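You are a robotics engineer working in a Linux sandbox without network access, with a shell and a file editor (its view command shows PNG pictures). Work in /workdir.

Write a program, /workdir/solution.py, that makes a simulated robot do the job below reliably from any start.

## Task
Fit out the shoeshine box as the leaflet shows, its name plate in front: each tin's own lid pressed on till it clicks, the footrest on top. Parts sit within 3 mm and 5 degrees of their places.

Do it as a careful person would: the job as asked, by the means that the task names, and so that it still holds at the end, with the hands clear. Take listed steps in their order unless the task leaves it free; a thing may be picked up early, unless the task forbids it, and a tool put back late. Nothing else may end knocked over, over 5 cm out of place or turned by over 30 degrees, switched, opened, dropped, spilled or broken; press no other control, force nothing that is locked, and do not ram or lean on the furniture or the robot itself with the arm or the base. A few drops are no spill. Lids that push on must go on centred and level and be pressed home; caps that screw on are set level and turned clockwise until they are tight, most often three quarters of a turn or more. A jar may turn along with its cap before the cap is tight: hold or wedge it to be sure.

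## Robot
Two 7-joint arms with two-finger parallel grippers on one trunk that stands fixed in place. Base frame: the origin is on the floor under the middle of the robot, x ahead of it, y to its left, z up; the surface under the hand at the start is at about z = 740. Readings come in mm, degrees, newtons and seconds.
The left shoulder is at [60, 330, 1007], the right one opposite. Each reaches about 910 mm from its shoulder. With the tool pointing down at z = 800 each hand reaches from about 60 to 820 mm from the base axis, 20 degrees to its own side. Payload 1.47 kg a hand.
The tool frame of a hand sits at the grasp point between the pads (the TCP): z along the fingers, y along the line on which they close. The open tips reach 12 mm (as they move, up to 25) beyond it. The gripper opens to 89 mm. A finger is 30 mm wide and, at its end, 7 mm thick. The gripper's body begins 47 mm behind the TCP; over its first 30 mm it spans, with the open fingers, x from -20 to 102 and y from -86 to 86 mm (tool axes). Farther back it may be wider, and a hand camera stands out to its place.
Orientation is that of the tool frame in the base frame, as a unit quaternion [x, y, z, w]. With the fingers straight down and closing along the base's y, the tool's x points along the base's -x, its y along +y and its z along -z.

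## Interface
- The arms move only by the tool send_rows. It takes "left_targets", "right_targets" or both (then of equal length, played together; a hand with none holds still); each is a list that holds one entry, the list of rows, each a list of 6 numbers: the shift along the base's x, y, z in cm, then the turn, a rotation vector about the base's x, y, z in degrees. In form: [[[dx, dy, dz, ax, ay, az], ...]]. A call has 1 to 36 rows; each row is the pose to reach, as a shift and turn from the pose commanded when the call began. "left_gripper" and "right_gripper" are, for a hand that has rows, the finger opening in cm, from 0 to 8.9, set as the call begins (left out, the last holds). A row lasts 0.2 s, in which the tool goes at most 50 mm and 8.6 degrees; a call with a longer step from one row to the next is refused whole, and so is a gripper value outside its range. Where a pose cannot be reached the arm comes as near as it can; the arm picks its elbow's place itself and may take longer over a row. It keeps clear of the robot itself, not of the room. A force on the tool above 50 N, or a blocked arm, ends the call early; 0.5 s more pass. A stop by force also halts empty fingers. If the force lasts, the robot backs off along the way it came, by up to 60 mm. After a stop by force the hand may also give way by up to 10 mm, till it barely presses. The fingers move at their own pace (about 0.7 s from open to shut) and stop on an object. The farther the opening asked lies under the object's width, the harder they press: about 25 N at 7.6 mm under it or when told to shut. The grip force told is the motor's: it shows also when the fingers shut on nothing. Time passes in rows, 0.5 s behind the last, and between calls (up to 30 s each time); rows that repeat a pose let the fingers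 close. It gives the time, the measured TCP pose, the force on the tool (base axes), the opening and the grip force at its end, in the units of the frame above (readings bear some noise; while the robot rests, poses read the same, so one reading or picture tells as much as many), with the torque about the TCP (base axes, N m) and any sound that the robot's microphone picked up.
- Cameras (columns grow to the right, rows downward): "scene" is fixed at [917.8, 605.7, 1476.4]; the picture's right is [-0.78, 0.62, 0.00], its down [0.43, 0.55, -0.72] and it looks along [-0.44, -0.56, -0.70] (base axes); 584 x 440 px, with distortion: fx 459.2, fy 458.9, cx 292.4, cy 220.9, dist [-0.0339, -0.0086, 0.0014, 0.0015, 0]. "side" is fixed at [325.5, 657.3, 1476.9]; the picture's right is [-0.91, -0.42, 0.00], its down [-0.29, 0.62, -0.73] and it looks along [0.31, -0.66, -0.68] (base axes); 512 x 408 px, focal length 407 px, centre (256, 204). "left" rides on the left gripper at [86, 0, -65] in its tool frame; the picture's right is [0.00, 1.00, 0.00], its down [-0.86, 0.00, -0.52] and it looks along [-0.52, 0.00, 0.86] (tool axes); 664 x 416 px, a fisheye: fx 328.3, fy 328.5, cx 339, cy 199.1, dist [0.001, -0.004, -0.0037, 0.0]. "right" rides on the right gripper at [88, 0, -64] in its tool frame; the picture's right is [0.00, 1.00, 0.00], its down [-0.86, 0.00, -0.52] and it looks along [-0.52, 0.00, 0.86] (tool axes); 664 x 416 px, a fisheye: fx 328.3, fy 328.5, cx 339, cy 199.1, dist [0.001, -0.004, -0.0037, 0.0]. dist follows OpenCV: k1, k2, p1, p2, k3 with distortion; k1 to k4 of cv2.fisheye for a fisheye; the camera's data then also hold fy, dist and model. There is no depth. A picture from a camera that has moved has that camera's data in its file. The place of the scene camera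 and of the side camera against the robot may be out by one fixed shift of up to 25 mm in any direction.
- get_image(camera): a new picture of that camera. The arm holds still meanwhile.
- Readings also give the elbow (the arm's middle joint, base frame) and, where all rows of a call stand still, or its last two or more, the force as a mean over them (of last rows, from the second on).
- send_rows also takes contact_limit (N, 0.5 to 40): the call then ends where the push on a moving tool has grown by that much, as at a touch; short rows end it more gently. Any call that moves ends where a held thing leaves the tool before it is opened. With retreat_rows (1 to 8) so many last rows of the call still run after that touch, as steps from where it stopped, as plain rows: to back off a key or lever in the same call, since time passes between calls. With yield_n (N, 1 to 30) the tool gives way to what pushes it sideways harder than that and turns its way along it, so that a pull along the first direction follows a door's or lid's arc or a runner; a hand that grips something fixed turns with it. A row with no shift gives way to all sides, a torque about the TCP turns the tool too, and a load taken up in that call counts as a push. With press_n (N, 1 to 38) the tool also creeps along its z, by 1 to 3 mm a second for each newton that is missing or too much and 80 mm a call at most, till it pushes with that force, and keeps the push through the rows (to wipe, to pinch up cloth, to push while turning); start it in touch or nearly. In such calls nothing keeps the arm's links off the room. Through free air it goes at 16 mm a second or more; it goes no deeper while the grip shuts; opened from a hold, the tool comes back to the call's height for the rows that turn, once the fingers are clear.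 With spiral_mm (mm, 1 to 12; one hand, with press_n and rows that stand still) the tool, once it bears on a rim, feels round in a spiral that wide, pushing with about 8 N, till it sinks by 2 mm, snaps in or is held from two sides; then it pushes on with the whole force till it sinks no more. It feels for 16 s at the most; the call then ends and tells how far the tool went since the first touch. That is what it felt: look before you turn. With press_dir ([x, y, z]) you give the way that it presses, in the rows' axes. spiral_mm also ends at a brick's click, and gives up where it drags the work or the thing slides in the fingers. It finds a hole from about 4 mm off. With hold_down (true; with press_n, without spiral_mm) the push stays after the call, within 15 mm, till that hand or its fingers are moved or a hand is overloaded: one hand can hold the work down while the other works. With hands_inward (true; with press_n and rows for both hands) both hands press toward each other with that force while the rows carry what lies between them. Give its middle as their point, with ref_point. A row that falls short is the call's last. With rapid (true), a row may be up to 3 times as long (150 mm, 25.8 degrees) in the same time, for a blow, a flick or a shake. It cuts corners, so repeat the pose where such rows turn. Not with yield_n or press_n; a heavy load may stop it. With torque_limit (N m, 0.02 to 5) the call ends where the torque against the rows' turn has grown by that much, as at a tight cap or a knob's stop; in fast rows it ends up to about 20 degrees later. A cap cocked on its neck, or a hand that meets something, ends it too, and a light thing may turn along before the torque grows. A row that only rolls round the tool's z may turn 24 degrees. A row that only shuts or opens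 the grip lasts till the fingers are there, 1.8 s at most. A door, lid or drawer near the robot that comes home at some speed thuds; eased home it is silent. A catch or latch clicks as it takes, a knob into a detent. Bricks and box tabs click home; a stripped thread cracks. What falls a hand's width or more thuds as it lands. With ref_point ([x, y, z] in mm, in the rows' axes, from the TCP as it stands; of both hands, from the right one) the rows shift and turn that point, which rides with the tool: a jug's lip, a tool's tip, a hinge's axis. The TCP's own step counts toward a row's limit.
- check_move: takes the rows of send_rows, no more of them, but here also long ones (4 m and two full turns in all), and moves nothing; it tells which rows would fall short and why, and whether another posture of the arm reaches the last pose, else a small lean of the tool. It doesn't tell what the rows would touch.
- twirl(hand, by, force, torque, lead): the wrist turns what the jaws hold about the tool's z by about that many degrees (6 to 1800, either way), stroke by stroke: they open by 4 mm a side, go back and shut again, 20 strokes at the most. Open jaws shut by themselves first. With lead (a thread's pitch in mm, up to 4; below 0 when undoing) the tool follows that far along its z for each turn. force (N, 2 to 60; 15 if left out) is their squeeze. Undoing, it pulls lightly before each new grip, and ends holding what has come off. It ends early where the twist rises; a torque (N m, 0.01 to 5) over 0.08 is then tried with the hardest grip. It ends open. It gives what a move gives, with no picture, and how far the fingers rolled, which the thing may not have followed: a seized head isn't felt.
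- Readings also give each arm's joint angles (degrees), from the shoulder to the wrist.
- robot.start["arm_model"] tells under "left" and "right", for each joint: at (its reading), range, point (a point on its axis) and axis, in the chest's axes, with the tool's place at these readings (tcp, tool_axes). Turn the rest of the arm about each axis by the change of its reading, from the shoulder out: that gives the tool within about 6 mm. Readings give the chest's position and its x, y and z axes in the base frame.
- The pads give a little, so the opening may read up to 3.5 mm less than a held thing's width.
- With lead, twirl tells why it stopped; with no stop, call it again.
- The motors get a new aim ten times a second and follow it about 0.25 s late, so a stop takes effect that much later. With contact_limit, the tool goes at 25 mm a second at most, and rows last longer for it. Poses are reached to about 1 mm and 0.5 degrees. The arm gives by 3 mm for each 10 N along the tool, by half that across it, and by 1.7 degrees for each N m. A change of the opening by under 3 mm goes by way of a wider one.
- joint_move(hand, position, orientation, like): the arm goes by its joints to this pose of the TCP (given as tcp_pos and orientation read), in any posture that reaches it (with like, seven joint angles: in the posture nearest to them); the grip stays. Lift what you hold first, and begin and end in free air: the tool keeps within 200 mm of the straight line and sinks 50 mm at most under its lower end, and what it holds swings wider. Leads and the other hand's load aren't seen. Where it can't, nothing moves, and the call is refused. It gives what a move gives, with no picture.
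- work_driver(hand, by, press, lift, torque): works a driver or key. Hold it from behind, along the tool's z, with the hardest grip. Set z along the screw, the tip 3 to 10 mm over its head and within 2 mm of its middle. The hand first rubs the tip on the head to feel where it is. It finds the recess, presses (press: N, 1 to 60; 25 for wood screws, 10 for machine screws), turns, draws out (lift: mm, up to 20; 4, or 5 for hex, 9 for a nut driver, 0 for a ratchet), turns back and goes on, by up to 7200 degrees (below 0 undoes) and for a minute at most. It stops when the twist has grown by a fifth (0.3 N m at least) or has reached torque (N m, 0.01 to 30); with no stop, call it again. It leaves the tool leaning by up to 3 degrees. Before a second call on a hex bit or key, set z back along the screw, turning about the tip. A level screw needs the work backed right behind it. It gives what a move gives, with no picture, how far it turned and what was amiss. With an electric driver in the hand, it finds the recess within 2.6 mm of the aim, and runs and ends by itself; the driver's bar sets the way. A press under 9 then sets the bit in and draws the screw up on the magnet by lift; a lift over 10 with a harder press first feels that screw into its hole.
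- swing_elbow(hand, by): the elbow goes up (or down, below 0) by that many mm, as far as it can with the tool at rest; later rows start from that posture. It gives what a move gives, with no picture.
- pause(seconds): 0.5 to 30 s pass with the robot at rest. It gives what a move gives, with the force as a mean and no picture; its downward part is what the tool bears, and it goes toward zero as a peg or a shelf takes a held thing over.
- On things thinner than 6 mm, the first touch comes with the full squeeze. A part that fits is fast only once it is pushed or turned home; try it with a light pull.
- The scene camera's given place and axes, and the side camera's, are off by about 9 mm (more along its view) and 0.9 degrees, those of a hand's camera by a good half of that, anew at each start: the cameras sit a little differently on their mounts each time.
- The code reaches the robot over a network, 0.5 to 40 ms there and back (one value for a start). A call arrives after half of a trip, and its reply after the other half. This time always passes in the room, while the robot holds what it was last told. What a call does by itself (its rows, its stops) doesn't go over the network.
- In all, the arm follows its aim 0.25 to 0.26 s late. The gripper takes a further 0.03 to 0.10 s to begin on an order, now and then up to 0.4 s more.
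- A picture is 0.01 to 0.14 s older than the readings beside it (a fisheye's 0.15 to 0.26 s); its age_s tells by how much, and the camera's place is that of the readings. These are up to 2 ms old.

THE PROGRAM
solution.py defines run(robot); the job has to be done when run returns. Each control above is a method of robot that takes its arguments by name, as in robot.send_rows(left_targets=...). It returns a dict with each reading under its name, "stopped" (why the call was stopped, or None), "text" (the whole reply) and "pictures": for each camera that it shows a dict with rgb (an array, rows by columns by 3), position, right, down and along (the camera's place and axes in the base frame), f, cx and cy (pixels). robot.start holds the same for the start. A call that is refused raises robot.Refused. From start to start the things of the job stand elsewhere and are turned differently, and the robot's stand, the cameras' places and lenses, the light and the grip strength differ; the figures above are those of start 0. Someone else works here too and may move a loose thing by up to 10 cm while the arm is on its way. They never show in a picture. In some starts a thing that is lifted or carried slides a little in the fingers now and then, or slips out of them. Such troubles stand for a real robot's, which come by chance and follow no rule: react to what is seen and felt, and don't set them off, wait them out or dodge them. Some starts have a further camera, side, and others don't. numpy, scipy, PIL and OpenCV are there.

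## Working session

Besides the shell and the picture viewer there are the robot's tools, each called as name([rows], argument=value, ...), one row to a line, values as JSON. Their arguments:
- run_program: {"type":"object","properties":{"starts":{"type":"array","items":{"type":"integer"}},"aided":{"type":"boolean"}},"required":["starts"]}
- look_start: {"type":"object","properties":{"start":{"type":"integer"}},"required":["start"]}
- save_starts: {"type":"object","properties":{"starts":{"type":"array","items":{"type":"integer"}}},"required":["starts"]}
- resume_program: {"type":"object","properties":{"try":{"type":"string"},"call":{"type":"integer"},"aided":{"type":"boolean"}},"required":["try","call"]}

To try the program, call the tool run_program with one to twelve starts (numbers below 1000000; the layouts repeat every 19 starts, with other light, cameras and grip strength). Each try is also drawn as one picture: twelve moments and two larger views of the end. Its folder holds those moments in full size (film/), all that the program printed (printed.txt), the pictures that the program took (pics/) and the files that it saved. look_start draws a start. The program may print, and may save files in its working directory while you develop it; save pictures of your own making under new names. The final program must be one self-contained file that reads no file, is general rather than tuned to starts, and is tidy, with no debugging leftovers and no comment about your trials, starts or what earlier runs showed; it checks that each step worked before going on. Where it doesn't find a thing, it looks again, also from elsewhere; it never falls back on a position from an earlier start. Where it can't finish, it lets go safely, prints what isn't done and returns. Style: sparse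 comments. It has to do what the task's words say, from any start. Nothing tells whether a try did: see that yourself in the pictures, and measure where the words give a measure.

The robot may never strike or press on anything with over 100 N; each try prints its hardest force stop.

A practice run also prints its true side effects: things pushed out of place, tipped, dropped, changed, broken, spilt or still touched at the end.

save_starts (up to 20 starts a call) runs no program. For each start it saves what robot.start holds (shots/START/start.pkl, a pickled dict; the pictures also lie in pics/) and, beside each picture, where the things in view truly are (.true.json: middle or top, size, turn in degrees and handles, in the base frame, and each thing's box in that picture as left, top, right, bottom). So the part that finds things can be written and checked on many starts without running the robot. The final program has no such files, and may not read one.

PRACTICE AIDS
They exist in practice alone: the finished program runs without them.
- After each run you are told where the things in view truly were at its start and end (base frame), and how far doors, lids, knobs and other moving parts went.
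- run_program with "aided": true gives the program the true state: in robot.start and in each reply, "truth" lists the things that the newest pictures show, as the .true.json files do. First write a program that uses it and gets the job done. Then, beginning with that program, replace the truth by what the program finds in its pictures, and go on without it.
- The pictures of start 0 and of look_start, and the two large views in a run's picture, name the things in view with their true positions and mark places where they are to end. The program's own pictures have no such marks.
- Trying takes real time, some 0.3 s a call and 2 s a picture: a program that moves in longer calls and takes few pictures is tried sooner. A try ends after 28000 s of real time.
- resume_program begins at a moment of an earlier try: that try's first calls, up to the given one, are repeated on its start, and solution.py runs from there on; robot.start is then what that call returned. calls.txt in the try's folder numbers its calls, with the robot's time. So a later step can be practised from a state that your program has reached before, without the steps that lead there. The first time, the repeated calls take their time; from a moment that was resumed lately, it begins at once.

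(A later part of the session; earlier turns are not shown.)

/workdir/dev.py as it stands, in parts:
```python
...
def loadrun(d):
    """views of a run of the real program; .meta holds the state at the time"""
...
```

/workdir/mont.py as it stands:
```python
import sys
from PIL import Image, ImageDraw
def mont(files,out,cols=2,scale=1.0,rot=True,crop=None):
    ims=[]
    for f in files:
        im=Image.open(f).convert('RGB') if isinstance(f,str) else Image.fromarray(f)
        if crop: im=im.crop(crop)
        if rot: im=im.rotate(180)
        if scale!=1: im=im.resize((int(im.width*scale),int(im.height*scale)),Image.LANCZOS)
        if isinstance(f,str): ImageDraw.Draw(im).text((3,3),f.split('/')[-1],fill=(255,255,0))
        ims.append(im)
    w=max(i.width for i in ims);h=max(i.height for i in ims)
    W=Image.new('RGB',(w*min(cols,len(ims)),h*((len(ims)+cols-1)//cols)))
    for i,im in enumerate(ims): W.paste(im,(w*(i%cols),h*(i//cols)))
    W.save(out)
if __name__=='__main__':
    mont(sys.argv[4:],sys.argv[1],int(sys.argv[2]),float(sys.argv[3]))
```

```bash
cd /workdir && cat dev.py crop.py show.py sum.sh brief.sh odd.sh exp/drops.py exp/lids.py; ls runs; ls runs/022_start69 runs/022_start69/film | head -40
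```

```text
import glob,pickle,time,sys
for f in sorted(glob.glob('/workdir/src/[a-y]_*.py')): exec(compile(open(f).read(),f,'exec'))
from PIL import Image
from mont import mont
RUN={s:glob.glob(f'/workdir/runs/00[78]_start{s}')[0] for s in range(19,38)}
def load(d,mounts=None,uniq=True):
    S=pickle.load(open(d+'/shots.pkl','rb')); mounts=mounts or {'left':np.zeros(6),'right':np.zeros(6)}; V=[]
    for p in S:
        if uniq and V and np.linalg.norm(V[-1].tool[:3,3]-p['tcp'][0])<4 : continue
        V.append(View(p,mounts[p['hand']],pose(*p['tcp']),p['width'])); V[-1].side=p['hand']; V[-1].tag=p['tag']
    return V,mounts
def truths(V):
    d={}
    for v in V:
        for t in v.picture['truth'] or []: d.update({(t['name'],tuple(t['centre'])):t} if kind_of(t['name']) in [*SHAPES,'box'] and (t['name']!='post') and t['centre'][1]>-760 else {})
    return list(d.values())
def draw(v,things,others=(),s=2,crop=None,col=(0,255,255)):
    im=np.clip(v.rgb*(1.1),0,255).astype(np.uint8); im=cv2.resize(im,None,fx=s,fy=s,interpolation=cv2.INTER_CUBIC)
    for t in things:
        _,px,n=v.edges_in_sight(t,list(others))
        for p,k in zip(px,n):
            q=(p+.5)*s-.5; d=np.array([-k[1],k[0]])*1.0
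            cv2.line(im,tuple(np.round((q-d)*16).astype(int)),tuple(np.round((q+d)*16).astype(int)),col,1,cv2.LINE_AA,4)
    if crop is not None:
        c,r=crop; c=(v.project(np.array([c],float))[0]*s).astype(int); im=np.pad(im,((2*r,2*r),(2*r,2*r),(0,0)))
        c=np.clip(c,-r,np.array(im.shape[1::-1])-3*r-1); im=im[c[1]+r:c[1]+3*r,c[0]+r:c[0]+3*r]
    return im
np.set_printoptions(precision=2,suppress=True,linewidth=170)
def kind_of(n):
    for k,v in (('lid',None),('tin',None),('post','post'),('brush','brush'),('bottle','bottle'),('dauber','dauber'),('box','box')):
        if k in n and (k!='tin' or n.endswith('tin')): return v or n.split()[1]+' '+k
    return n
def true_thing(t):
    """pose from truth when it is unambiguous, else None"""
    k=kind_of(t['name'])
    if k not in SHAPES: return None
    sh=SHAPES[k]
    if k=='post':
        if t['tilt']==90: R=rot(0,0,t['yaw'])@rot(90,0,0)
        elif t['tilt']==0: R=rot(0,0,t['yaw'])
        else: return None
    elif t['tilt']==0: R=rot(0,0,t['yaw']+90)
    else: return None
    return Thing(k,sh,pose(np.array(t['centre'])-R@sh.centre,R))
def loadrun(d):
    """views of a run of the real program; .meta holds the state at the time"""
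    if not d.startswith('/'): d=glob.glob(f'/workdir/runs/{d}*')[0]
    M=pickle.load(open(d+'/meta.pkl','rb')); P=[p for p in sorted(glob.glob(d+'/pics/*.png'),key=lambda p:int(p.split('/')[-1].split('_')[0])) if '/000_' not in p]
    assert len(P)==len(M),(len(P),len(M))
    class L:
        cache={}
        def __len__(s): return len(M)
        def __getitem__(s,k):
            if k not in s.cache:
                m=M[k]; v=View(dict(m['cam'],rgb=np.array(Image.open(P[k]).convert('RGB'))),m['mount'],m['tool'],m['width']); v.meta=m; s.cache[k]=v
            return s.cache[k]
    return L()
def scene(m):
    return [Thing(n,{'bench':BENCH,'box':BOX}.get(n) or SHAPES[n],T) for n,T in m['things'] if T is not None]
def save(im,name): Image.fromarray(im).save('/workdir/v/'+name)
"""crop.py RUN name at k1 k2 ... : crops round the believed pose (state at picture 'at') of the thing nearest..."""
exec(open('/workdir/dev.py').read())
a=sys.argv[1:]; V=loadrun(a[0]); ims=[]
for item in a[2:]:
    at,ks=item.split(':'); S=scene(V[int(at)].meta)
    for k in map(int,ks.split(',')):
        v=V[k]; P=[t for t in S if a[1] in t.name]; p=min(P,key=lambda t:angle(t.centre-v.eye,v.T[:3,2]))
        im=draw(v,P,S,2,(p.centre,220)).copy(); cv2.putText(im,str(k),(5,20),0,0.7,(255,255,255),2); ims.append(im)
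while len(ims)%3 and len(ims)>3: ims.append(ims[0]*0)
save(np.concatenate([np.concatenate(ims[i:i+3],1) for i in range(0,len(ims),3)],0),'a.png')
"""show.py RUN k1 k2 ... [-n name] : pictures of a run with the believed things drawn"""
exec(open('/workdir/dev.py').read())
a=sys.argv[1:]; names=None; cols=2; sc=1
if '-n' in a: i=a.index('-n'); names=a[i+1].split(','); a=a[:i]+a[i+2:]
if '-s' in a: i=a.index('-s'); sc=float(a[i+1]); a=a[:i]+a[i+2:]; cols=int(2/sc)
V=loadrun(a[0]); ims=[]
for k in map(int,a[1:]):
    v=V[k]; S=scene(v.meta)
    im=draw(v,[t for t in S if t.name!='bench' and (names is None or any(n in t.name for n in names))],S,1)
    cv2.putText(im,str(k),(5,20),0,0.7,(255,255,255),2); ims.append(cv2.resize(im,None,fx=sc,fy=sc,interpolation=cv2.INTER_AREA if sc<1 else cv2.INTER_CUBIC))
while len(ims)%cols: ims.append(ims[0]*0)
save(np.concatenate([np.concatenate(ims[i:i+cols],1) for i in range(0,len(ims),cols)],0),'a.png')
#!/bin/bash
for d in /workdir/runs/$1*; do echo "--- $(basename $d)"; grep -E "TROUBLE|STAGED|HOPELESS|LIFTCLEAR|DRAG|LOST|False|MISSING|PRESS|   !|NO PLAN|ASIDE|handed|Traceback|Error|end t|struck \['|calls [0-9][0-9] |found [a-z ]* (0\.|1\.[01])|Meeting|Stances|would fall|check_move .*short" $d/log.txt | cut -c1-${2:-200} | head -${3:-40}; done
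#!/bin/bash
# brief.sh RUN from to : compact log
grep -vE "^  box |^ seat .* True|still_there .* True|check_move|^== review|reviewed; struck \[\]|^ LOST|slipped out|^  gripped|set_down True.* calls [12]$|inserted True.*calls [1-5] " runs/$1*/log.txt | sed -E 's/ wrist .*\] ([a-zA-Z]+)$/ \1/; s/ gap [0-9.]+ at \[[^]]*\]//; s/ confirm/ c/; s/belief/b/; s/support/s/g; s/ call [0-9]+ t [0-9]+//; s/ +/ /g; s/ box \[.*//' | cut -c1-${4:-170} | sed -n "$2,$3p"
#!/bin/bash
./brief.sh $1 17 900 ${3:-140} | grep -vE "^ plan.*goal$|^== |c True b (1\.[3-9]|2)[0-9. s]*err \[-?[01]\.[0-9]? -?[01]\.[0-9]? -?[01]\.[0-9]? ?\] tilt (0.0/0|90.0/90)|found [a-z ]*(1\.[3-9]|2)[0-9.]* \[[^]]*\] err \[-?[01]\.[0-9]? -?[01]\.[0-9]? -?[01]\.[0-9]? ?\] tilt (0.0/0|90.0/90)|hold prior err \[-?[01]\.[0-9]? -?[01]\.[0-9]? -?[01]\.[0-9]? ?\] tilt 0\.[0-9]/[01] [^n]*$|pushed True|set_down True|struck" | uniq | head -${2:-100}

# ======== practice only: lets each part fall once, to exercise the recovery
DROPPED, GIVEN, RNG = set(), set(), np.random.default_rng()
KINDS = globals().get('KINDS') or LIES
_travel = Arm.travel
def travel(arm, end, relief, **options):
    part = arm.held
    if part and part not in DROPPED and part.kind in KINDS and np.linalg.norm((end - arm.tool)[:3, 3]) > 60:
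        DROPPED.add(part)
        poses = [arm.tool]
        for T in arm.route(arm.tool, end, relief) + [end]: poses += arm.line(poses[-1], T, 30)
        k = max(1, int(len(poses) * (RNG.uniform(0.05, 0.4) if RNG.random() < 0.65 else RNG.uniform(0.4, 0.95))))
        arm.go(poses[1:k + 1], 45); arm.held = None
        log(' STAGED', part.name, part.centre.round(), 'box', STATE['job'].box.T[:2, 3].round())
        arm.send(poses[k:k + 3], **arm.opening(arm.width + 14))
        raise Dropped(part)
    return _travel(arm, end, relief, **options)
Arm.travel = travel
_adv = Job.advance
def advance(job):
    before = Counter(job.moves)
    try:
        r = _adv(job); job.fitted |= GIVEN; return r
    except Hopeless as h:
        part = next(iter(job.moves - before)); log(' HOPELESS', h, 'pic', len(META) - 1, 'call', STATE['calls'])
        if part is None or len(GIVEN) > 4: raise
        for arm in job.arms:
            if arm.held: arm.feel(raised(arm.tool, TABLE_Z - arm.tool[2, 3])); arm.let_go(6)
        GIVEN.add(part); job.fitted.add(part); job.aside = [t for t in job.aside if t is not part]
        if part.T is None: part.T = pose((100, 900, 0))
        return True
Job.advance = advance

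def _run(robot):
    job = Job(robot); job.take_stock()
    def truth(arm, c, tag=''):
        r = robot.get_image(camera=arm.side); print('   T', tag, [(t['centre'], t['tilt']) for t in r['truth'] if c in t['name']], 'snap' in r['text'] or '')
    def feel(arm, T, f, step=3):
        arm.clicked = False; ok = arm.feel(T, f, step)
        print('  feel', f, 'end' if ok else 'stop', 'SNAP' if arm.clicked else '', ((arm.tool - T)[:3, 3] - (0, 0, 10))[2].round(1), arm.latest[arm.side + '_ft_force'][2], 'grip', arm.latest[arm.side + '_grip_force'])
        return arm.clicked
    for c, mode in (('black', 'weak'), ('tan', 'lift'), ('oxblood', 'weaker')):
        lid = next(t for t in job.seats if t.name == c + ' lid'); tin = job.tin_of(lid)
        arm = job.nearest_arm(tin.centre); job.confirm(tin, job.look_round(arm, tin.centre, 180))
        def push(arm, tool, _):
            if mode == 'lift':
                feel(arm, raised(tool, -10), 2.5, 1.5); truth(arm, c, 'laid')
                arm.go([raised(tool, 25)], 6); truth(arm, c, 'lifted'); feel(arm, raised(tool, -10), 2.5, 1.5)
            else:
                arm.send([arm.tool] * 3, **arm.opening(arm.width - (2.5 if mode == 'weak' else 1.5)))
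                for f in (6, 12, 16):
                    if feel(arm, raised(tool, -10), f): break
            truth(arm, c); STATE['laid'] = arm; return False
        Arm.push = push; STATE['laid'] = None
        print(c, mode)
        while not STATE['laid']:
            holder = next((a for a in job.arms if a.held), None)
            try: job.carry(holder) if holder else job.attend(lid)
            except Trouble as t: print(t); break
        arm = STATE['laid']
        if not arm: continue
        truth(arm, c, 'free')
        tool = pose(job.goal(lid)[:3, 3] + (0, 0, 10 + tip_of(0)), facing(heading(arm.tool[:3, 0])))
        arm.go([raised(tool, 20)], 12, **arm.opening(0))
        for f in (12, 22, 35):
            if feel(arm, raised(tool, -10), f): break
        arm.go([raised(tool, 50)], 12); truth(arm, c)
002_start0
003_start0
004_start9
005_start9
006_start0
007_start19
007_start20
007_start21
007_start22
007_start23
007_start24
007_start25
007_start26
007_start27
007_start28
008_start29
008_start30
008_start31
008_start32
008_start33
008_start34
008_start35
008_start36
008_start37
009_start0
010_start0
011_start38
011_start39
011_start40
011_start41
011_start42
011_start43
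012_start57
013_start57
013_start60
013_start64
014_start60
015_start57
016_start57
016_start60
016_start65
017_start58
017_start59
017_start61
017_start62
017_start67
017_start68
018_start39
018_start42
018_start67
019_start63
019_start66
019_start69
020_start69
021_start63
021_start69
022_start63
022_start69
runs/022_start69:
calls.txt
film
film.png
log.txt
meta.pkl
pics
printed.txt
solution.py

runs/022_start69/film:
00_0s.png
01_20s.png
02_42s.png
03_62s.png
04_81s.png
05_99s.png
06_152s.png
07_184s.png
08_220s.png
09_263s.png
10_309s.png
11_350s.png
```

```bash
cd /workdir && cat runs/022_start69/log.txt | cut -c1-220 | tail -70; cat runs/022_start69/printed.txt | tail -30 | cut -c1-250
```

```text
calibrate 0.63 [615.9 -67.2 749. ] err [-0.1 -0.2 -0. ] tilt 0.0/0 yaw 0.0 [array([ 7.1,  4.6, -3.8,  0. , -0.1, -0.2]), array([  3.5,   2.1, -14.1,  -0.5,   0.4,  -0.2])]
  found long divider 1.52 [751. -67. 769.] err [ 0.1 -0.  -0. ] tilt 0.0/0 yaw -0.1
  found short divider 1.41 [731. 268. 769.] err [ 0.3 -0.3 -0. ] tilt 0.0/0 yaw -0.1
  found short divider 1.30 [ 731. -402.  769.] err [ 0.3  0.3 -0. ] tilt 0.0/0 yaw 0.2
  found black tin 1.78 [493. 338. 759.] err [-0.1  0.3  0.1] tilt 0.0/0
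  found tan tin 1.77 [501. 249. 759.] err [ 0.5 -0.2  0.1] tilt 0.0/0
  found oxblood tin 1.78 [501. 154. 759.] err [-0.1 -0.4  0.1] tilt 0.0/0
  found black lid 1.64 [ 501. -370.  754.] err [ 0.2  0.4 -0. ] tilt 0.0/0
  found tan lid 1.67 [ 501. -289.  754.] err [-0.3 -0.6 -0. ] tilt 0.0/0
  found oxblood lid 1.63 [ 501. -452.  754.] err [ 0.   0.3 -0. ] tilt 0.0/0
  found brush 1.21 [ 586. -336.  769.] err [-0.8 -0.8 -0.5] tilt 0.0/0 yaw -0.4
  found dauber 1.28 [747. 120. 784.] err [-0.1 -0.3  0.8] tilt 0.0/0
  found bottle 1.68 [635. 252. 795.] err [ 0.  -0.2 -0. ] tilt 0.0/0
  found post 1.76 [ 624. -491.  755.] err [-0.7  0.  -0. ] tilt 90.0/90
  found post 1.73 [802. 294. 755.] err [ 0.9 -0.4 -0. ] tilt 90.0/90
  found footrest 2.00 [471. -67. 757.] err [-0.1 -0.2 -0. ] tilt 0.0/0 yaw -0.1
 confirm True belief 1.73 support 0.64 err [-0.4 -0.4  0.1] tilt 0.0/0
== black lid pic 24 call 62 t 190
 confirm True belief 1.88 support 0.65 err [-0.3  0.9 -0. ] tilt 0.0/0
   check_move 'every row is in reach'
 plan right cost 2.6 w 51.4 gap 7.0 at [-1.8  0.  28.9] tilt 30>30 az 90 wrist [ 334.   39. -111.] [ 21.  43. -55.] goal
  gripped 52.6 hover support 0.67 call 76
  hold prior err [ 0.4  0.8 -0.6] tilt 0.3/0 | fit 0.70 err [ 0.4 -0.3 -0.6] tilt 1.7/0  pic 27
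  box 1 views 0.00 moved [0. 0.] err [-0.1 -0.2 -0. ] tilt 0.0/0 yaw 0.0
  box 2 views 0.62 moved [0.2 0.3] err [0.  0.1 0. ] tilt 0.0/0 yaw 0.1
   ! 100 right [492.7 323.7 815.5] J [ 52.  75.   8.  28.   4.  63. -38.] ['right hand out of reach, approached as far as the arm can: row 2 (row 2: the arm is stretched; short by 3.0 mm and 3.0 degrees)']
   ! 101 right [490.9 323.1 814.7] J [ 52.  76.   8.  26.   3.  64. -38.] ['right hand out of reach, approached as far as the arm can: row 2 (row 2: the arm is stretched; short by 5.0 mm and 2.0 degrees)']
   ! 102 right [489.6 322.1 813.8] J [ 52.  78.   8.  22.   2.  66. -38.] ['right hand out of reach, approached as far as the arm can: row 2 (row 2: the arm is stretched; short by 6.0 mm and 3.0 degrees)']
   ! 103 right [489.  320.7 812.6] J [ 52.  78.   8.  23.   2.  66. -37.] ['right hand out of reach, approached as far as the arm can: row 1 (row 1: the arm is stretched; short by 3.0 mm and 1.0 degrees)']
   ! 104 right [489.  320.7 812.9] J [ 52.  78.   8.  23.   2.  66. -37.] ['right hand out of reach, approached as far as the arm can: row 1 (row 1: the arm is stretched; short by 9.0 mm and 4.0 degrees)']
 confirm True belief 1.79 support 0.67 err [ 0.  -0.5  0.1] tilt 0.0/0
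== tan lid pic 32 call 113 t 250
 confirm True belief 1.76 support 0.62 err [-0.7  0.3 -0. ] tilt 0.0/0
 plan right cost 1.6 w 51.4 gap 7.0 at [-1.7  0.  27.5] tilt 15>15 az 75 wrist [307.  36.  90.] [ 53.  44. -30.] goal
  gripped 52.1 hover support 0.68 call 126
  hold prior err [ 0.2 -0.6 -1.1] tilt 0.3/1 | fit 0.66 err [ 0.2 -0.6 -0.8] tilt 3.4/1  pic 35
  box 1 views 0.77 moved [-0.3  0.6] err [-0.3  0.7  0. ] tilt 0.0/0 yaw 1.2
   snap in send_rows 148
   ! 149 right [500.1 248.8 796.1] J [ 49.  77.  17.  24. -17.  80. -19.] ['right hand out of reach, approached as far as the arm can: row 1 (row 1: the arm is stretched; short by 10.0 mm and 0.0 degrees)']
 confirm True belief 1.73 support 0.67 err [-0.3 -0.4  0.1] tilt 0.0/0
== oxblood lid pic 38 call 158 t 300
 confirm True belief 1.86 support 0.67 err [ 0.3  0.4 -0. ] tilt 0.0/0
 plan right cost 1.0 w 51.4 gap 7.0 at [ 0.   0.  24.4] tilt 0>0 az 45 wrist [267.  38.   3.] [70. 55.  3.] goal
  gripped 51.9 hover support 0.76 call 171
  hold prior err [-0.4 -0.1 -0.1] tilt 0.2/0 | fit 0.64 err [0.1 0.4 1.5] tilt 1.3/0  pic 41
  box 1 views 0.62 moved [ 0.3 -1. ] err [ 0.4 -0.9  0. ] tilt 0.0/0 yaw 0.1
   ! 180 right [501.1 153.  776.9] J [ 36.  50.  17.  76. -16.  56.  11.] ['stopped in row 8 (right hand): the held thing left the tool; the commanded pose is now the measured one']
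 TROUBLE the oxblood lid slipped out of the fingers call 181 pic 41
end t 325 cpu 122 calls 181 pics 42
black weak
  feel 6 end  -8.6 2.6 grip 5.0
  feel 12 end  -8.8 3.3 grip 5.5
  feel 16 end  -10.7 2.6 grip 5.1
   T  [([493.0, 337.0, 759.0], 0), ([493.0, 337.0, 768.0], 0)] 
   T free [([493.0, 337.0, 759.0], 0), ([493.0, 337.0, 768.0], 0)] 
  feel 12 stop  18.4 0.7 grip 17.1
  feel 22 stop  17.5 -0.6 grip 18.0
  feel 35 stop  16.3 -0.1 grip 16.9
   T  [([493.0, 337.0, 759.0], 0), ([493.0, 337.0, 768.0], 0)] 
tan lift
  feel 2.5 stop  0.6 -0.2 grip 21.1
   T laid [([500.0, 249.0, 759.0], 0), ([501.0, 249.0, 768.0], 0)] 
   T lifted [([500.0, 249.0, 759.0], 0), ([499.0, 248.0, 793.0], 1)] 
  feel 2.5 stop  0.5 0.9 grip 21.3
   T  [([500.0, 250.0, 759.0], 0), ([500.0, 250.0, 768.0], 0)] 
   T free [([500.0, 250.0, 759.0], 0), ([501.0, 249.0, 768.0], 0)] 
  feel 12 end SNAP -0.2 11.0 grip 15.3
   T  [([501.0, 250.0, 759.0], 0), ([501.0, 249.0, 767.0], 0)] 
oxblood weaker
the oxblood lid slipped out of the fingers
```

```bash
cd /workdir && grep -n "lid" runs/019_start69/log.txt | cut -c1-160 | head -80
```

```text
8:  found black lid 1.69 [ 501. -370.  754.] err [-0.4  0.2  0. ] tilt 0.0/0
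9:  found tan lid 1.70 [ 501. -288.  754.] err [-0.  -0.3  0. ] tilt 0.0/0
10:  found oxblood lid 1.65 [ 500. -452.  754.] err [-0.7 -0.   0. ] tilt 0.0/0
48:  still_there tan lid True belief 1.44 support 0.48 err [-0.  -0.3  0. ] tilt 0.0/0
187:== black lid pic 126 call 482 t 1209
191: STAGED black lid [ 540. -156.  824.] box [616. -67.]
192: TROUBLE the black lid slipped out of the fingers call 497 pic 128
193: LOST black lid last fit 0.74 pic 128 call 497
194:  found black lid 1.67 [ 540. -155.  799.] err [-0.4  0.7 -0.4] tilt 44.5/47
195:  still_there tan lid True belief 1.66 support 0.53 err [-0.  -0.3  0. ] tilt 0.0/0
207:== black lid pic 136 call 514 t 1269
218:== tan lid pic 142 call 543 t 1329
222: STAGED tan lid [ 507. -272.  812.] box [616. -67.]
223: TROUBLE the tan lid slipped out of the fingers call 558 pic 144
224: LOST tan lid last fit 0.75 pic 144 call 558
225:  found tan lid 1.84 [ 507. -271.  754.] err [-0.4  0.8  0. ] tilt 0.0/0
226:  still_there oxblood lid True belief 1.50 support 0.53 err [-0.7 -0.   0. ] tilt 0.0/0
237:== tan lid pic 152 call 575 t 1389
244:== tan lid pic 156 call 601 t 1430
249:  PRESS tan lid False
250:== tan lid pic 158 call 611 t 1449
275:== tan lid pic 203 call 731 t 1700
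280: LOST tan lid last fit 0.59 pic 205 call 748
281:  LIFTCLEAR tan lid True
282:  found tan lid 1.50 [ 378. -126.  745.] err [ -2.6   0.5 -13.8] tilt 0.5/0
284:== tan lid pic 209 call 755 t 1758
289: LOST tan lid last fit 0.72 pic 211 call 771
290:  LIFTCLEAR tan lid True
291:  found tan lid 1.57 [ 374. -222.  747.] err [ -2.1   0.6 -11.7] tilt 5.3/0
293:== tan lid pic 215 call 778 t 1811
298: LOST tan lid last fit 0.70 pic 217 call 793
299:  LIFTCLEAR tan lid True
300:  found tan lid 1.58 [ 340. -118.  747.] err [ -2.2  -0.  -12.2] tilt 4.1/0
302:== tan lid pic 221 call 800 t 1864
307: LOST tan lid last fit 0.63 pic 223 call 816
308:  LIFTCLEAR tan lid True
309:  found tan lid 1.60 [ 487. -335.  757.] err [ -0.9   0.8 -11.1] tilt 6.8/0
310:  still_there oxblood lid True belief 1.71 support 0.56 err [-0.7 -0.   0. ] tilt 0.0/0
312:== tan lid pic 227 call 823 t 1935
317: LOST tan lid last fit 0.65 pic 229 call 838
318:  LIFTCLEAR tan lid True
319:  found tan lid 1.55 [ 378. -200.  745.] err [ -1.9   0.7 -14. ] tilt 0.0/0
321:== tan lid pic 233 call 845 t 2034
326: LOST tan lid last fit 0.71 pic 235 call 860
327:  LIFTCLEAR tan lid True
328:  found tan lid 1.53 [ 387. -206.  745.] err [ -2.3   0.1 -14. ] tilt 0.0/0
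330:== tan lid pic 239 call 867 t 2098
335: LOST tan lid last fit 0.63 pic 241 call 882
336:  LIFTCLEAR tan lid True
337:  found tan lid 1.53 [ 362. -104.  745.] err [ -1.9   0.3 -14. ] tilt 0.0/0
339:== tan lid pic 245 call 889 t 2152
344: LOST tan lid last fit 0.70 pic 247 call 904
345:  LIFTCLEAR tan lid True
346:  found tan lid 1.53 [ 387. -205.  745.] err [ -2.3   1.1 -14. ] tilt 0.0/0
348:== tan lid pic 251 call 911 t 2207
353: LOST tan lid last fit 0.72 pic 253 call 926
354:  LIFTCLEAR tan lid True
355:  found tan lid 1.49 [ 339. -118.  745.] err [ -1.5   0.  -14. ] tilt 0.0/0
357:== tan lid pic 257 call 933 t 2267
362: LOST tan lid last fit 0.65 pic 259 call 949
363:  LIFTCLEAR tan lid True
364:  found tan lid 1.58 [ 384. -147.  747.] err [ -1.8  -0.4 -12.2] tilt 4.0/0
366: HOPELESS the tan lid will not go into its place pic 262 call 956
367:== oxblood lid pic 263 call 956 t 2325
371: STAGED oxblood lid [ 572. -155.  824.] box [616. -67.]
372: TROUBLE the oxblood lid slipped out of the fingers call 971 pic 265
373: LOST oxblood lid last fit 0.77 pic 265 call 971
374:  found oxblood lid 1.33 [ 578. -158.  783.] err [ 4.  -1.7  6.7] tilt 6.4/0
380: seat tan lid False support 0.00 0.00 off [1307.2    4. ] err [ -1.8  -0.4 -12.2] tilt 4.0/0
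386: reviewed; struck ['tan tin', 'tan lid']
387:== oxblood lid pic 273 call 988 t 2391
397: seat tan lid False support 0.00 0.00 off [1307.2    4. ] err [ -1.8  -0.4 -12.2] tilt 4.0/0
403: reviewed; struck ['tan tin', 'tan lid']
404:== oxblood lid pic 281 call 1021 t 2452
427: seat tan lid False support 0.00 0.00 off [1307.2    4. ] err [ -1.8  -0.4 -12.2] tilt 4.0/0
433: reviewed; struck ['tan tin', 'tan lid']
456: seat tan lid False support 0.00 0.00 off [1307.2    4. ] err [ -1.8  -0.4 -12.2] tilt 4.0/0
463: reviewed; struck ['tan tin', 'tan lid']
486: seat tan lid False support 0.00 0.00 off [1307.2    4. ] err [ -1.8  -0.4 -12.2] tilt 4.0/0
494: reviewed; struck ['tan tin', 'tan lid']
```

```bash
cd /workdir && cat runs/021_start69/printed.txt | cut -c1-200 | tail -40; cat runs/021_start63/printed.txt | cut -c1-200 | tail -40; cat runs/022_start63/printed.txt | cut -c1-200 | tail -40
```

```text
black
  feel 3 stop  [-0.4 -0.2  1. ] [0.7, 0.9, 0.9] grip 21.0
   T [('tin', [492.0, 337.0, 759.0], 0), ('lid', [493.0, 338.0, 768.0], 0)] False
   T [('tin', [492.0, 337.0, 759.0], 0), ('lid', [493.0, 338.0, 768.0], 0)] False
  feel 6 stop  [0.3 0.8 5.7] [0.6, 0.2, 0.5] grip 15.5
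   T [('tin', [493.0, 338.0, 759.0], 0), ('lid', [493.0, 339.0, 768.0], 0)] False
  feel 12 stop SNAP [0.6 0.5 4.5] [0.1, -0.5, 1.8] grip 14.3
   T [('tin', [493.0, 339.0, 759.0], 0), ('lid', [493.0, 339.0, 767.0], 0)] False
   T [('tin', [493.0, 338.0, 759.0], 0), ('lid', [493.0, 338.0, 767.0], 0)] False
tan
  feel 6 stop SNAP [ 0.4 -0.1  0.2] [0.7, 0.1, 0.9] grip 19.8
   T [('tin', [502.0, 248.0, 760.0], 2), ('lid', [502.0, 249.0, 768.0], 2)] False
   T [('tin', [502.0, 248.0, 759.0], 0), ('lid', [502.0, 248.0, 767.0], 0)] False
  feel 6 stop  [0.  0.3 3.4] [0.7, -1.0, 0.7] grip 15.2
   T [('tin', [503.0, 249.0, 759.0], 0), ('lid', [503.0, 249.0, 767.0], 0)] False
  feel 12 stop  [0.1 0.3 3.4] [-0.3, -1.3, 2.2] grip 15.3
   T [('tin', [503.0, 249.0, 759.0], 0), ('lid', [503.0, 249.0, 767.0], 0)] False
  feel 22 end  [0.8 1.5 2.6] [-3.6, -4.5, 16.4] grip 14.8
   T [('tin', [503.0, 250.0, 759.0], 0), ('lid', [503.0, 250.0, 767.0], 0)] False
  feel 35 end  [1.4 2.3 2.3] [-4.7, -5.3, 27.8] grip 15.1
   T [('tin', [504.0, 251.0, 759.0], 0), ('lid', [504.0, 251.0, 767.0], 0)] False
   T [('tin', [501.0, 246.0, 759.0], 0), ('lid', [501.0, 246.0, 767.0], 0)] False
oxblood
the oxblood lid slipped out of the fingers
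black
  feel 3 stop  [0.1 0.8 0.7] [0.4, 0.2, 1.3] grip 27.4
   T [('tin', [500.0, 319.0, 759.0], 0), ('lid', [500.0, 319.0, 768.0], 0)] False
   T [('tin', [500.0, 319.0, 759.0], 0), ('lid', [500.0, 319.0, 768.0], 0)] False
  feel 6 stop  [0.3 0.7 5.5] [-0.2, -0.1, 1.7] grip 21.5
   T [('tin', [500.0, 319.0, 759.0], 0), ('lid', [500.0, 320.0, 768.0], 0)] False
  feel 12 stop SNAP [0.2 0.1 4.4] [-0.1, 0.4, 1.4] grip 22.2
   T [('tin', [500.0, 319.0, 759.0], 0), ('lid', [500.0, 319.0, 767.0], 0)] False
   T [('tin', [500.0, 319.0, 759.0], 0), ('lid', [500.0, 319.0, 767.0], 0)] False
tan
  feel 6 stop  [ 0.3 -0.2  1. ] [-0.2, 1.0, 1.8] grip 27.6
  feel 7 stop  [0.1 0.  0.9] [-0.2, 0.9, 1.4] grip 27.6
  feel 7 stop  [0.6 0.  0.9] [0.3, 1.5, 1.5] grip 27.8
   T [('tin', [503.0, 238.0, 759.0], 0), ('lid', [503.0, 237.0, 768.0], 0)] False
   T [('tin', [503.0, 237.0, 759.0], 0), ('lid', [503.0, 237.0, 768.0], 0)] False
  feel 6 stop  [-0.   0.2  4.4] [-1.0, -0.3, 0.1] grip 21.8
   T [('tin', [503.0, 238.0, 759.0], 0), ('lid', [503.0, 237.0, 768.0], 0)] False
  feel 12 stop SNAP [-0.   0.   3.3] [-0.4, -0.7, 1.8] grip 22.0
   T [('tin', [504.0, 237.0, 759.0], 0), ('lid', [503.0, 237.0, 767.0], 0)] False
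   T [('tin', [503.0, 237.0, 759.0], 0), ('lid', [503.0, 237.0, 767.0], 0)] False
oxblood
  feel 6 stop  [0.7 0.5 5.9] [0.7, -0.2, 1.2] grip 27.5
  feel 12 end SNAP [ 0.5  1.1 -2.4] [-1.4, -2.6, 10.8] grip 27.8
   T [('tin', [504.0, 155.0, 759.0], 0), ('lid', [504.0, 155.0, 767.0], 1)] False
   T [('tin', [504.0, 155.0, 759.0], 0), ('lid', [504.0, 155.0, 767.0], 0)] False
  feel 6 stop  [ 0.4 -0.2  0.3] [0.1, -0.3, -0.3] grip 21.9
   T [('tin', [504.0, 156.0, 759.0], 0), ('lid', [504.0, 156.0, 767.0], 0)] False
  feel 12 stop  [0.9 1.1 0.3] [0.4, -0.5, 1.1] grip 22.3
   T [('tin', [505.0, 157.0, 759.0], 0), ('lid', [505.0, 157.0, 767.0], 0)] False
  feel 22 end  [ 0.3  1.  -0.3] [-1.7, -2.4, 13.8] grip 22.5
   T [('tin', [505.0, 157.0, 759.0], 0), ('lid', [505.0, 157.0, 767.0], 0)] False
  feel 35 end  [ 1.1  1.4 -0.4] [-4.6, -4.4, 24.2] grip 21.9
   T [('tin', [505.0, 158.0, 759.0], 0), ('lid', [505.0, 158.0, 767.0], 0)] False
   T [('tin', [502.0, 153.0, 759.0], 0), ('lid', [502.0, 153.0, 767.0], 0)] False
black weak
the black lid is no longer where it was
tan lift
Traceback (most recent call last):
  File "solution.py", line 1986, in run
    _run(Spy(robot))
    ~~~~^^^^^^^^^^^^
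  File "solution.py", line 2016, in _run
    try: job.carry(holder) if holder else job.attend(lid)
                                          ~~~~~~~~~~^^^^^
  File "solution.py", line 1943, in new
    r = old(*a, **k); after(r, b, *a, **k); return r
  File "solution.py", line 1845, in attend
    self.pick(part)
    ~~~~~~~~~^^^^^^
  File "solution.py", line 1710, in pick
    raise Hopeless(f'there is no way to take hold of the {part.name}')
<run_path>.Hopeless: there is no way to take hold of the tan lid
```

```bash
cd /workdir && sed -n 237,282p runs/019_start69/log.txt | cut -c1-200; sed -n 588,612p runs/019_start69/calls.txt | cut -c1-250
```

```text
== tan lid pic 152 call 575 t 1389
 confirm True belief 2.02 support 0.76 err [-0.   0.9  0. ] tilt 0.0/0
 plan right cost 0.7 w 51.4 gap 7.0 at [ 0.   0.  24.4] tilt 0>0 az 45 wrist [274.  38.  53.] [146.  45. -18.] goal
  gripped 52.4 hover support 0.74 call 587
  hold prior err [-0.7 -0.2 -0.9] tilt 0.0/1 | fit 0.74 err [-0.4  0.1 -0. ] tilt 1.9/1  pic 155
  box 1 views 0.73 moved [ 0.1 -0. ] err [0.1 0.1 0. ] tilt 0.0/0 yaw 0.1
  pushed False [ 1.1  0.5 -9.1] calls 3
== tan lid pic 156 call 601 t 1430
  box 2 views 0.67 moved [0.1 0.5] err [0.1 0.6 0. ] tilt 0.0/0 yaw 0.1
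 confirm True belief 1.46 support 0.50 err [-0.5  0.  -3.7] tilt 0.0/0
  easiest ('right', 'cost 0.0', 'tilt 0', array([573.7, -65.8, 804.3])) of 144
  pushed False [1.2 1.  1. ] calls 2
  PRESS tan lid False
== tan lid pic 158 call 611 t 1449
  box 2 views 0.66 moved [ 0.1 -0.7] err [ 0.2 -0.1  0. ] tilt 0.0/0 yaw 0.0
 confirm True belief 1.40 support 0.50 err [ 0.3  0.4 -3.7] tilt 0.0/0
 plan right cost 0.6 w 51.4 gap 3.0 at [ 0.   0.  24.4] tilt 0>0 az 30 wrist [147.  45. -15.] [380.  38.   4.] Stances
  gripped 52.4 hover support 0.36 call 622
  hold prior err [-0.1  0.2 -4.1] tilt 0.2/0 | fit 0.71 err [-0.3  0.1 -0.3] tilt 1.1/0  pic 161
  set_down True [ 0.2 -0.7 10. ] calls 3
== review pic 162 call 633
  box 4 views 0.65 moved [-0.1  0.3] err [0.1 0.2 0. ] tilt 0.0/0 yaw 0.1
 seat short divider True support 0.65 0.70 off [0.2 0.1] err [0.2 0.4 0. ] tilt 0.0/0 yaw 0.1
 seat tan tin False support 0.10 0.11 off [0.8 0. ] err [228.7  68.7  17.2] tilt 0.0/0
 seat short divider True support 0.69 0.73 off [0.4 0.3] err [0.4 0.3 0. ] tilt 0.0/0 yaw 0.4
 seat long divider True support 0.65 0.67 off [0.9 0.1] err [0.  1.1 0. ] tilt 0.0/0 yaw -0.0
 seat oxblood tin True support 0.55 0.61 off [1.4 0. ] err [-1.8  1.1  0.2] tilt 0.0/0
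 seat closed black tin True support 0.54 0.56 off [0.7 0. ] err [-0.  -0.6  0. ] tilt 0.0/0
 reviewed; struck ['tan tin']
== tan tin pic 166 call 643 t 1510
  box 2 views 0.65 moved [-0.1  0.1] err [0.1 0.3 0. ] tilt 0.0/0 yaw 0.1
 seat tan tin False support 0.10 0.10 off [0.8 0. ] err [228.6  68.8  17.2] tilt 0.0/0
 confirm False belief -0.16 support 0.14 err [228.6  68.8  17.2] tilt 0.0/0
 LOST tan tin last fit 0.18 pic 167 call 648
  MISSING tan tin
  MISSING tan tin
  MISSING tan tin
 HOPELESS the tan tin is nowhere to be seen pic 202 call 731
== tan lid pic 203 call 731 t 1700
 confirm True belief 1.72 support 0.58 err [ 0.5 -0.1  0.5] tilt 0.8/0
 NO PLAN
  easiest ('right', 'cost 1.0', 'tilt 5', array([ 344.2, -141.7,  776.3])) of 4320
  gripped 52.4 hover support 0.59 call 743
 LOST tan lid last fit 0.59 pic 205 call 748
  LIFTCLEAR tan lid True
  found tan lid 1.50 [ 378. -126.  745.] err [ -2.6   0.5 -13.8] tilt 0.5/0
588 1128.8 s send_rows
589 1129.0 s check_move
590 1133.4 s send_rows
591 1133.4 s get_image
592 1135.0 s send_rows
593 1135.7 s send_rows
594 1136.4 s send_rows
595 1137.1 s send_rows
596 1137.8 s send_rows
597 1139.9 s send_rows
598 1141.2 s send_rows
599 1142.2 s send_rows
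600 1143.5 s send_rows
601 1144.8 s send_rows
602 1147.7 s send_rows
603 1147.7 s get_image
604 1152.3 s send_rows
605 1153.4 s send_rows
606 1153.4 s get_image
607 1155.0 s check_move
608 1158.9 s send_rows
609 1162.2 s send_rows
610 1163.5 s send_rows
611 1164.8 s send_rows
612 1168.1 s send_rows
```

```bash
cd /workdir && cat > /tmp/q.py <<'E'
exec(open('/workdir/dev.py').read())
V=loadrun('019_start69')
for k in range(152,160):
    m=V[k].meta; print(k,m['call'],[(t['name'],t['centre'],t['tilt']) for t in m['truth'] if 'tan' in t['name']], [(t['centre']) for t in m['truth'] if 'box' in t['name']])
E
OMP_NUM_THREADS=1 python3 /tmp/q.py
```

```text
152 577 [('small tan polish tin', [573.0, -66.0, 767.0], 0), ('small tan polish lid', [507.0, -272.0, 754.0], 0)] [[616.0, -67.0, 774.0], [711.0, -67.0, 750.0]]
153 580 [('small tan polish tin', [573.0, -66.0, 767.0], 0), ('small tan polish lid', [507.0, -272.0, 754.0], 0)] [[616.0, -67.0, 774.0], [711.0, -67.0, 750.0]]
154 585 [('small tan polish tin', [573.0, -66.0, 767.0], 0), ('small tan polish lid', [507.0, -272.0, 754.0], 0)] [[616.0, -67.0, 774.0], [711.0, -67.0, 750.0]]
155 591 [('small tan polish tin', [573.0, -66.0, 767.0], 0), ('small tan polish lid', [574.0, -66.0, 807.0], 1)] [[616.0, -67.0, 774.0], [711.0, -67.0, 750.0]]
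156 603 [('small tan polish tin', [575.0, -66.0, 767.0], 0), ('small tan polish lid', [575.0, -66.0, 776.0], 0)] [[616.0, -67.0, 774.0], [711.0, -67.0, 750.0]]
157 606 [('small tan polish tin', [575.0, -66.0, 767.0], 0), ('small tan polish lid', [575.0, -66.0, 776.0], 0)] [[616.0, -67.0, 774.0], [711.0, -67.0, 750.0]]
158 613 [('small tan polish tin', [573.0, -67.0, 767.0], 0), ('small tan polish lid', [573.0, -68.0, 776.0], 0)] [[616.0, -67.0, 774.0], [711.0, -67.0, 750.0]]
159 616 [('small tan polish tin', [573.0, -67.0, 767.0], 0), ('small tan polish lid', [573.0, -68.0, 776.0], 0)] [[616.0, -67.0, 774.0], [711.0, -67.0, 750.0]]
```

```bash
cd /workdir && for r in 018_start39 018_start42 018_start67 019_start63 019_start66 019_start69; do echo $r; awk '/^== /{n=$2" "$3} /hold prior.*fit/{print n, $0}' runs/$r/log.txt | sed -E 's/ +/ /g; s/hold prior err//; s/tilt//g' | cut -c1-130 | head -16; done
```

```text
018_start39
black tin  [ 0.8 0. -0.1]  0.4/0 | fit 0.71 err [ 0.7 0.1 -0.2]  0.8/0 pic 43
tan tin  [0.4 0.7 0.5]  0.2/0 | fit 0.86 err [1. 1. 1.]  0.4/0 pic 49
oxblood tin  [-0.1 -0.4 0.1]  0.3/0 | fit 0.87 err [0.8 0.6 0.8]  0.8/0 pic 55
black lid  [-0.1 -0.1 -0.2]  0.1/0 | fit 0.74 err [-0.2 -0.2 0.4]  1.8/0 pic 61
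tan lid  [ 0.9 0.5 -0.8]  0.3/1 | fit 0.77 err [0.9 0.5 0.6]  1.4/1 pic 67
oxblood lid  [0.2 0.7 0.1]  0.1/0 | fit 0.70 err [0.2 0.6 1.1]  1.6/0 pic 73
018_start42
black tin  [ 0.3 -0.2 0.2]  0.3/0 | fit 0.72 err [0.1 0. 1. ]  0.6/0 pic 53
tan tin  [ 1. -0.3 0.2]  0.4/1 | fit 0.80 err [ 2.4 -1.7 2.9]  1.3/1 taken pic 59
oxblood tin  [ 0.3 0.5 -0. ]  0.3/0 | fit 0.86 err [1. 1.2 1.1]  0.2/0 pic 65
black lid  [ 0.4 0.2 -0.5]  0.3/1 | fit 0.73 err [ 0.3 0. -0.1]  1.3/1 pic 71
tan lid  [ 0.7 0.3 -1.1]  0.3/1 | fit 0.77 err [1. 0.6 0.4]  1.3/1 pic 77
oxblood lid  [ 0.2 -0.5 -3.7]  0.3/1 | fit 0.76 err [ 0.4 -0.2 0.4]  2.9/1 taken pic 83
018_start67
black tin  [-1.1 0.3 -0. ]  0.3/0 | fit 0.71 err [-1.1 0.3 -0.7]  0.3/0 pic 43
black tin  [ 0.7 0.1 -0.3]  0.3/0 | fit 0.69 err [0.7 0.1 0.9]  0.3/0 pic 47
tan tin  [-0.3 0.8 0.8]  0.3/0 | fit 0.70 err [0.4 0.1 0.9]  0.3/0 pic 53
oxblood tin  [ 0.2 -0.5 0.8]  0.3/0 | fit 0.72 err [ 0.6 -0.9 1.4]  0.6/0 pic 59
black lid  [-0.2 -0.5 -1.1]  0.4/1 | fit 0.75 err [-1.5 -1.8 -0.4]  0.3/1 pic 65
tan lid  [-0.5 0.1 -0.8]  0.3/0 | fit 0.72 err [-0.1 0.5 0.7]  0.6/0 pic 71
oxblood lid  [0. 0.6 0.2]  0.2/0 | fit 0.76 err [-0.1 0.5 1.1]  0.4/0 pic 77
closed oxblood  [-0.1 -0.1 -0.1]  0.1/0 | fit 0.71 err [0.5 0.5 1.2]  1.2/0 pic 81
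019_start63
black tin  [-0. 1.1 0.1]  0.4/1 | fit 0.70 err [0.9 0.2 0.7]  0.7/1 pic 151
tan tin  [-0.5 0.8 0.4]  0.2/0 | fit 0.79 err [-0.5 -1.7 1.2]  1.3/0 taken pic 167
black lid  [ 0.5 0.4 -5.6]  0.1/20 | fit 0.50 err [-1. -1.1 -1.1]  0.4/20 taken pic 225
black lid  [-0.1 0.1 -4. ]  0.5/9 | fit 0.59 err [-1.9 0. 0.4]  0.5/9 taken pic 229
black lid  [-0.6 0.5 -1.2]  0.3/1 | fit 0.76 err [-0.9 0.8 -0.9]  0.5/1 pic 237
019_start66
short divider  [-0.6 2.3 1.9]  64.3/64 | fit 0.57 err [-1. 0.7 -1.4]  64.3/64 taken pic 74
black tin  [-1.1 1. -0.1]  0.3/179 | fit 0.68 err [-1.2 1. -0.5]  7.2/179 taken pic 91
tan tin  [-0.4 0.6 -0.1]  0.3/1 | fit 0.78 err [0.2 0. 0.8]  0.3/1 pic 109
oxblood tin  [-0.4 -0. 0.6]  0.3/0 | fit 0.87 err [ 0.1 -0.5 1.9]  0.3/0 pic 125
black lid  [-0.4 0.7 0.2]  0.1/0 | fit 0.73 err [-0.4 0.7 1.5]  0.2/0 pic 141
black lid  [-0.1 -0.2 -2.1]  0.1/1 | fit 0.74 err [-1.2 -0.2 0.2]  0.4/1 pic 147
black tin  [ 0. -0. 0.7]  0.2/180 | fit 0.72 err [-0.3 0.3 0.6]  6.4/180 taken pic 155
black lid  [-0.1 0.4 -0.6]  0.2/0 | fit 0.71 err [-0.8 1.1 1. ]  0.7/0 pic 161
black lid  [ 0.5 0.5 -2.5]  0.1/1 | fit 0.76 err [-1. 0.5 -0.1]  0.1/1 pic 167
black lid  [-0.6 0.5 -0.9]  0.3/1 | fit 0.76 err [-1.1 1. 0.4]  0.9/1 pic 175
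black lid  [ 0.2 -0.6 -2.1]  0.5/0 | fit 0.80 err [-0.2 -0.5 1.1]  2.0/0 pic 181
black tin  [-1.1 1.2 -0. ]  0.3/180 | fit 0.72 err [-0.5 0.6 0.2]  6.6/180 taken pic 189
black lid  [-0.9 0.1 -0.8]  0.3/1 | fit 0.77 err [-2.6 1.8 -0.7]  0.4/1 taken pic 195
black lid  [-0.1 0.3 -0.4]  0.4/1 | fit 0.73 err [-0.5 0.7 1. ]  0.4/1 pic 211
tan lid  [-0.1 0.1 -0.9]  0.1/180 | fit 0.59 err [1.7 1.9 5.1]  2.3/180 taken pic 225
oxblood lid  [-0.6 -0.1 0.1]  0.0/0 | fit 0.82 err [-0.3 0.2 0.7]  1.4/0 pic 490
019_start69
black tin  [ 0.2 -0.1 0.7]  0.3/0 | fit 0.75 err [-0.2 0.4 0.4]  0.7/0 pic 85
tan tin  [ 0.2 -0.9 0.7]  0.3/0 | fit 0.75 err [ 0.4 -1.1 1.4]  0.3/0 pic 101
oxblood tin  [-0.6 0.1 0.3]  90.0/90 | fit 0.59 err [-1.1 0.5 0.1]  90.7/90 pic 118
oxblood tin  [-0.1 -0.1 0.1]  0.2/1 | fit 0.84 err [1.6 1.6 2.7]  1.3/1 taken pic 119
oxblood tin  [0.2 0.4 0.3]  0.2/0 | fit 0.85 err [1.1 1.3 1.5]  0.5/0 pic 123
black lid  [-0.5 -0.5 -0.1]  0.0/2 | fit 0.72 err [-0.2 -0.2 0.7]  0.4/2 pic 139
tan lid  [-0.7 -0.2 -0.9]  0.0/1 | fit 0.74 err [-0.4 0.1 -0. ]  1.9/1 pic 155
tan lid  [-0.1 0.2 -4.1]  0.2/0 | fit 0.71 err [-0.3 0.1 -0.3]  1.1/0 pic 161
oxblood lid  [-0.5 -0.2 3. ]  0.1/1 | fit 0.74 err [-0.5 -0.2 -0. ]  0.6/1 pic 276
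oxblood lid  [0.3 0.5 1.8]  0.4/0 | fit 0.74 err [1.2 1.4 1.5]  0.8/0 pic 284
footrest pic  [ 0.2 -0.6 0.7]  89.9/90 | fit 0.45 err [ 0.1 -0.7 0.7]  89.7/90 pic 401
```

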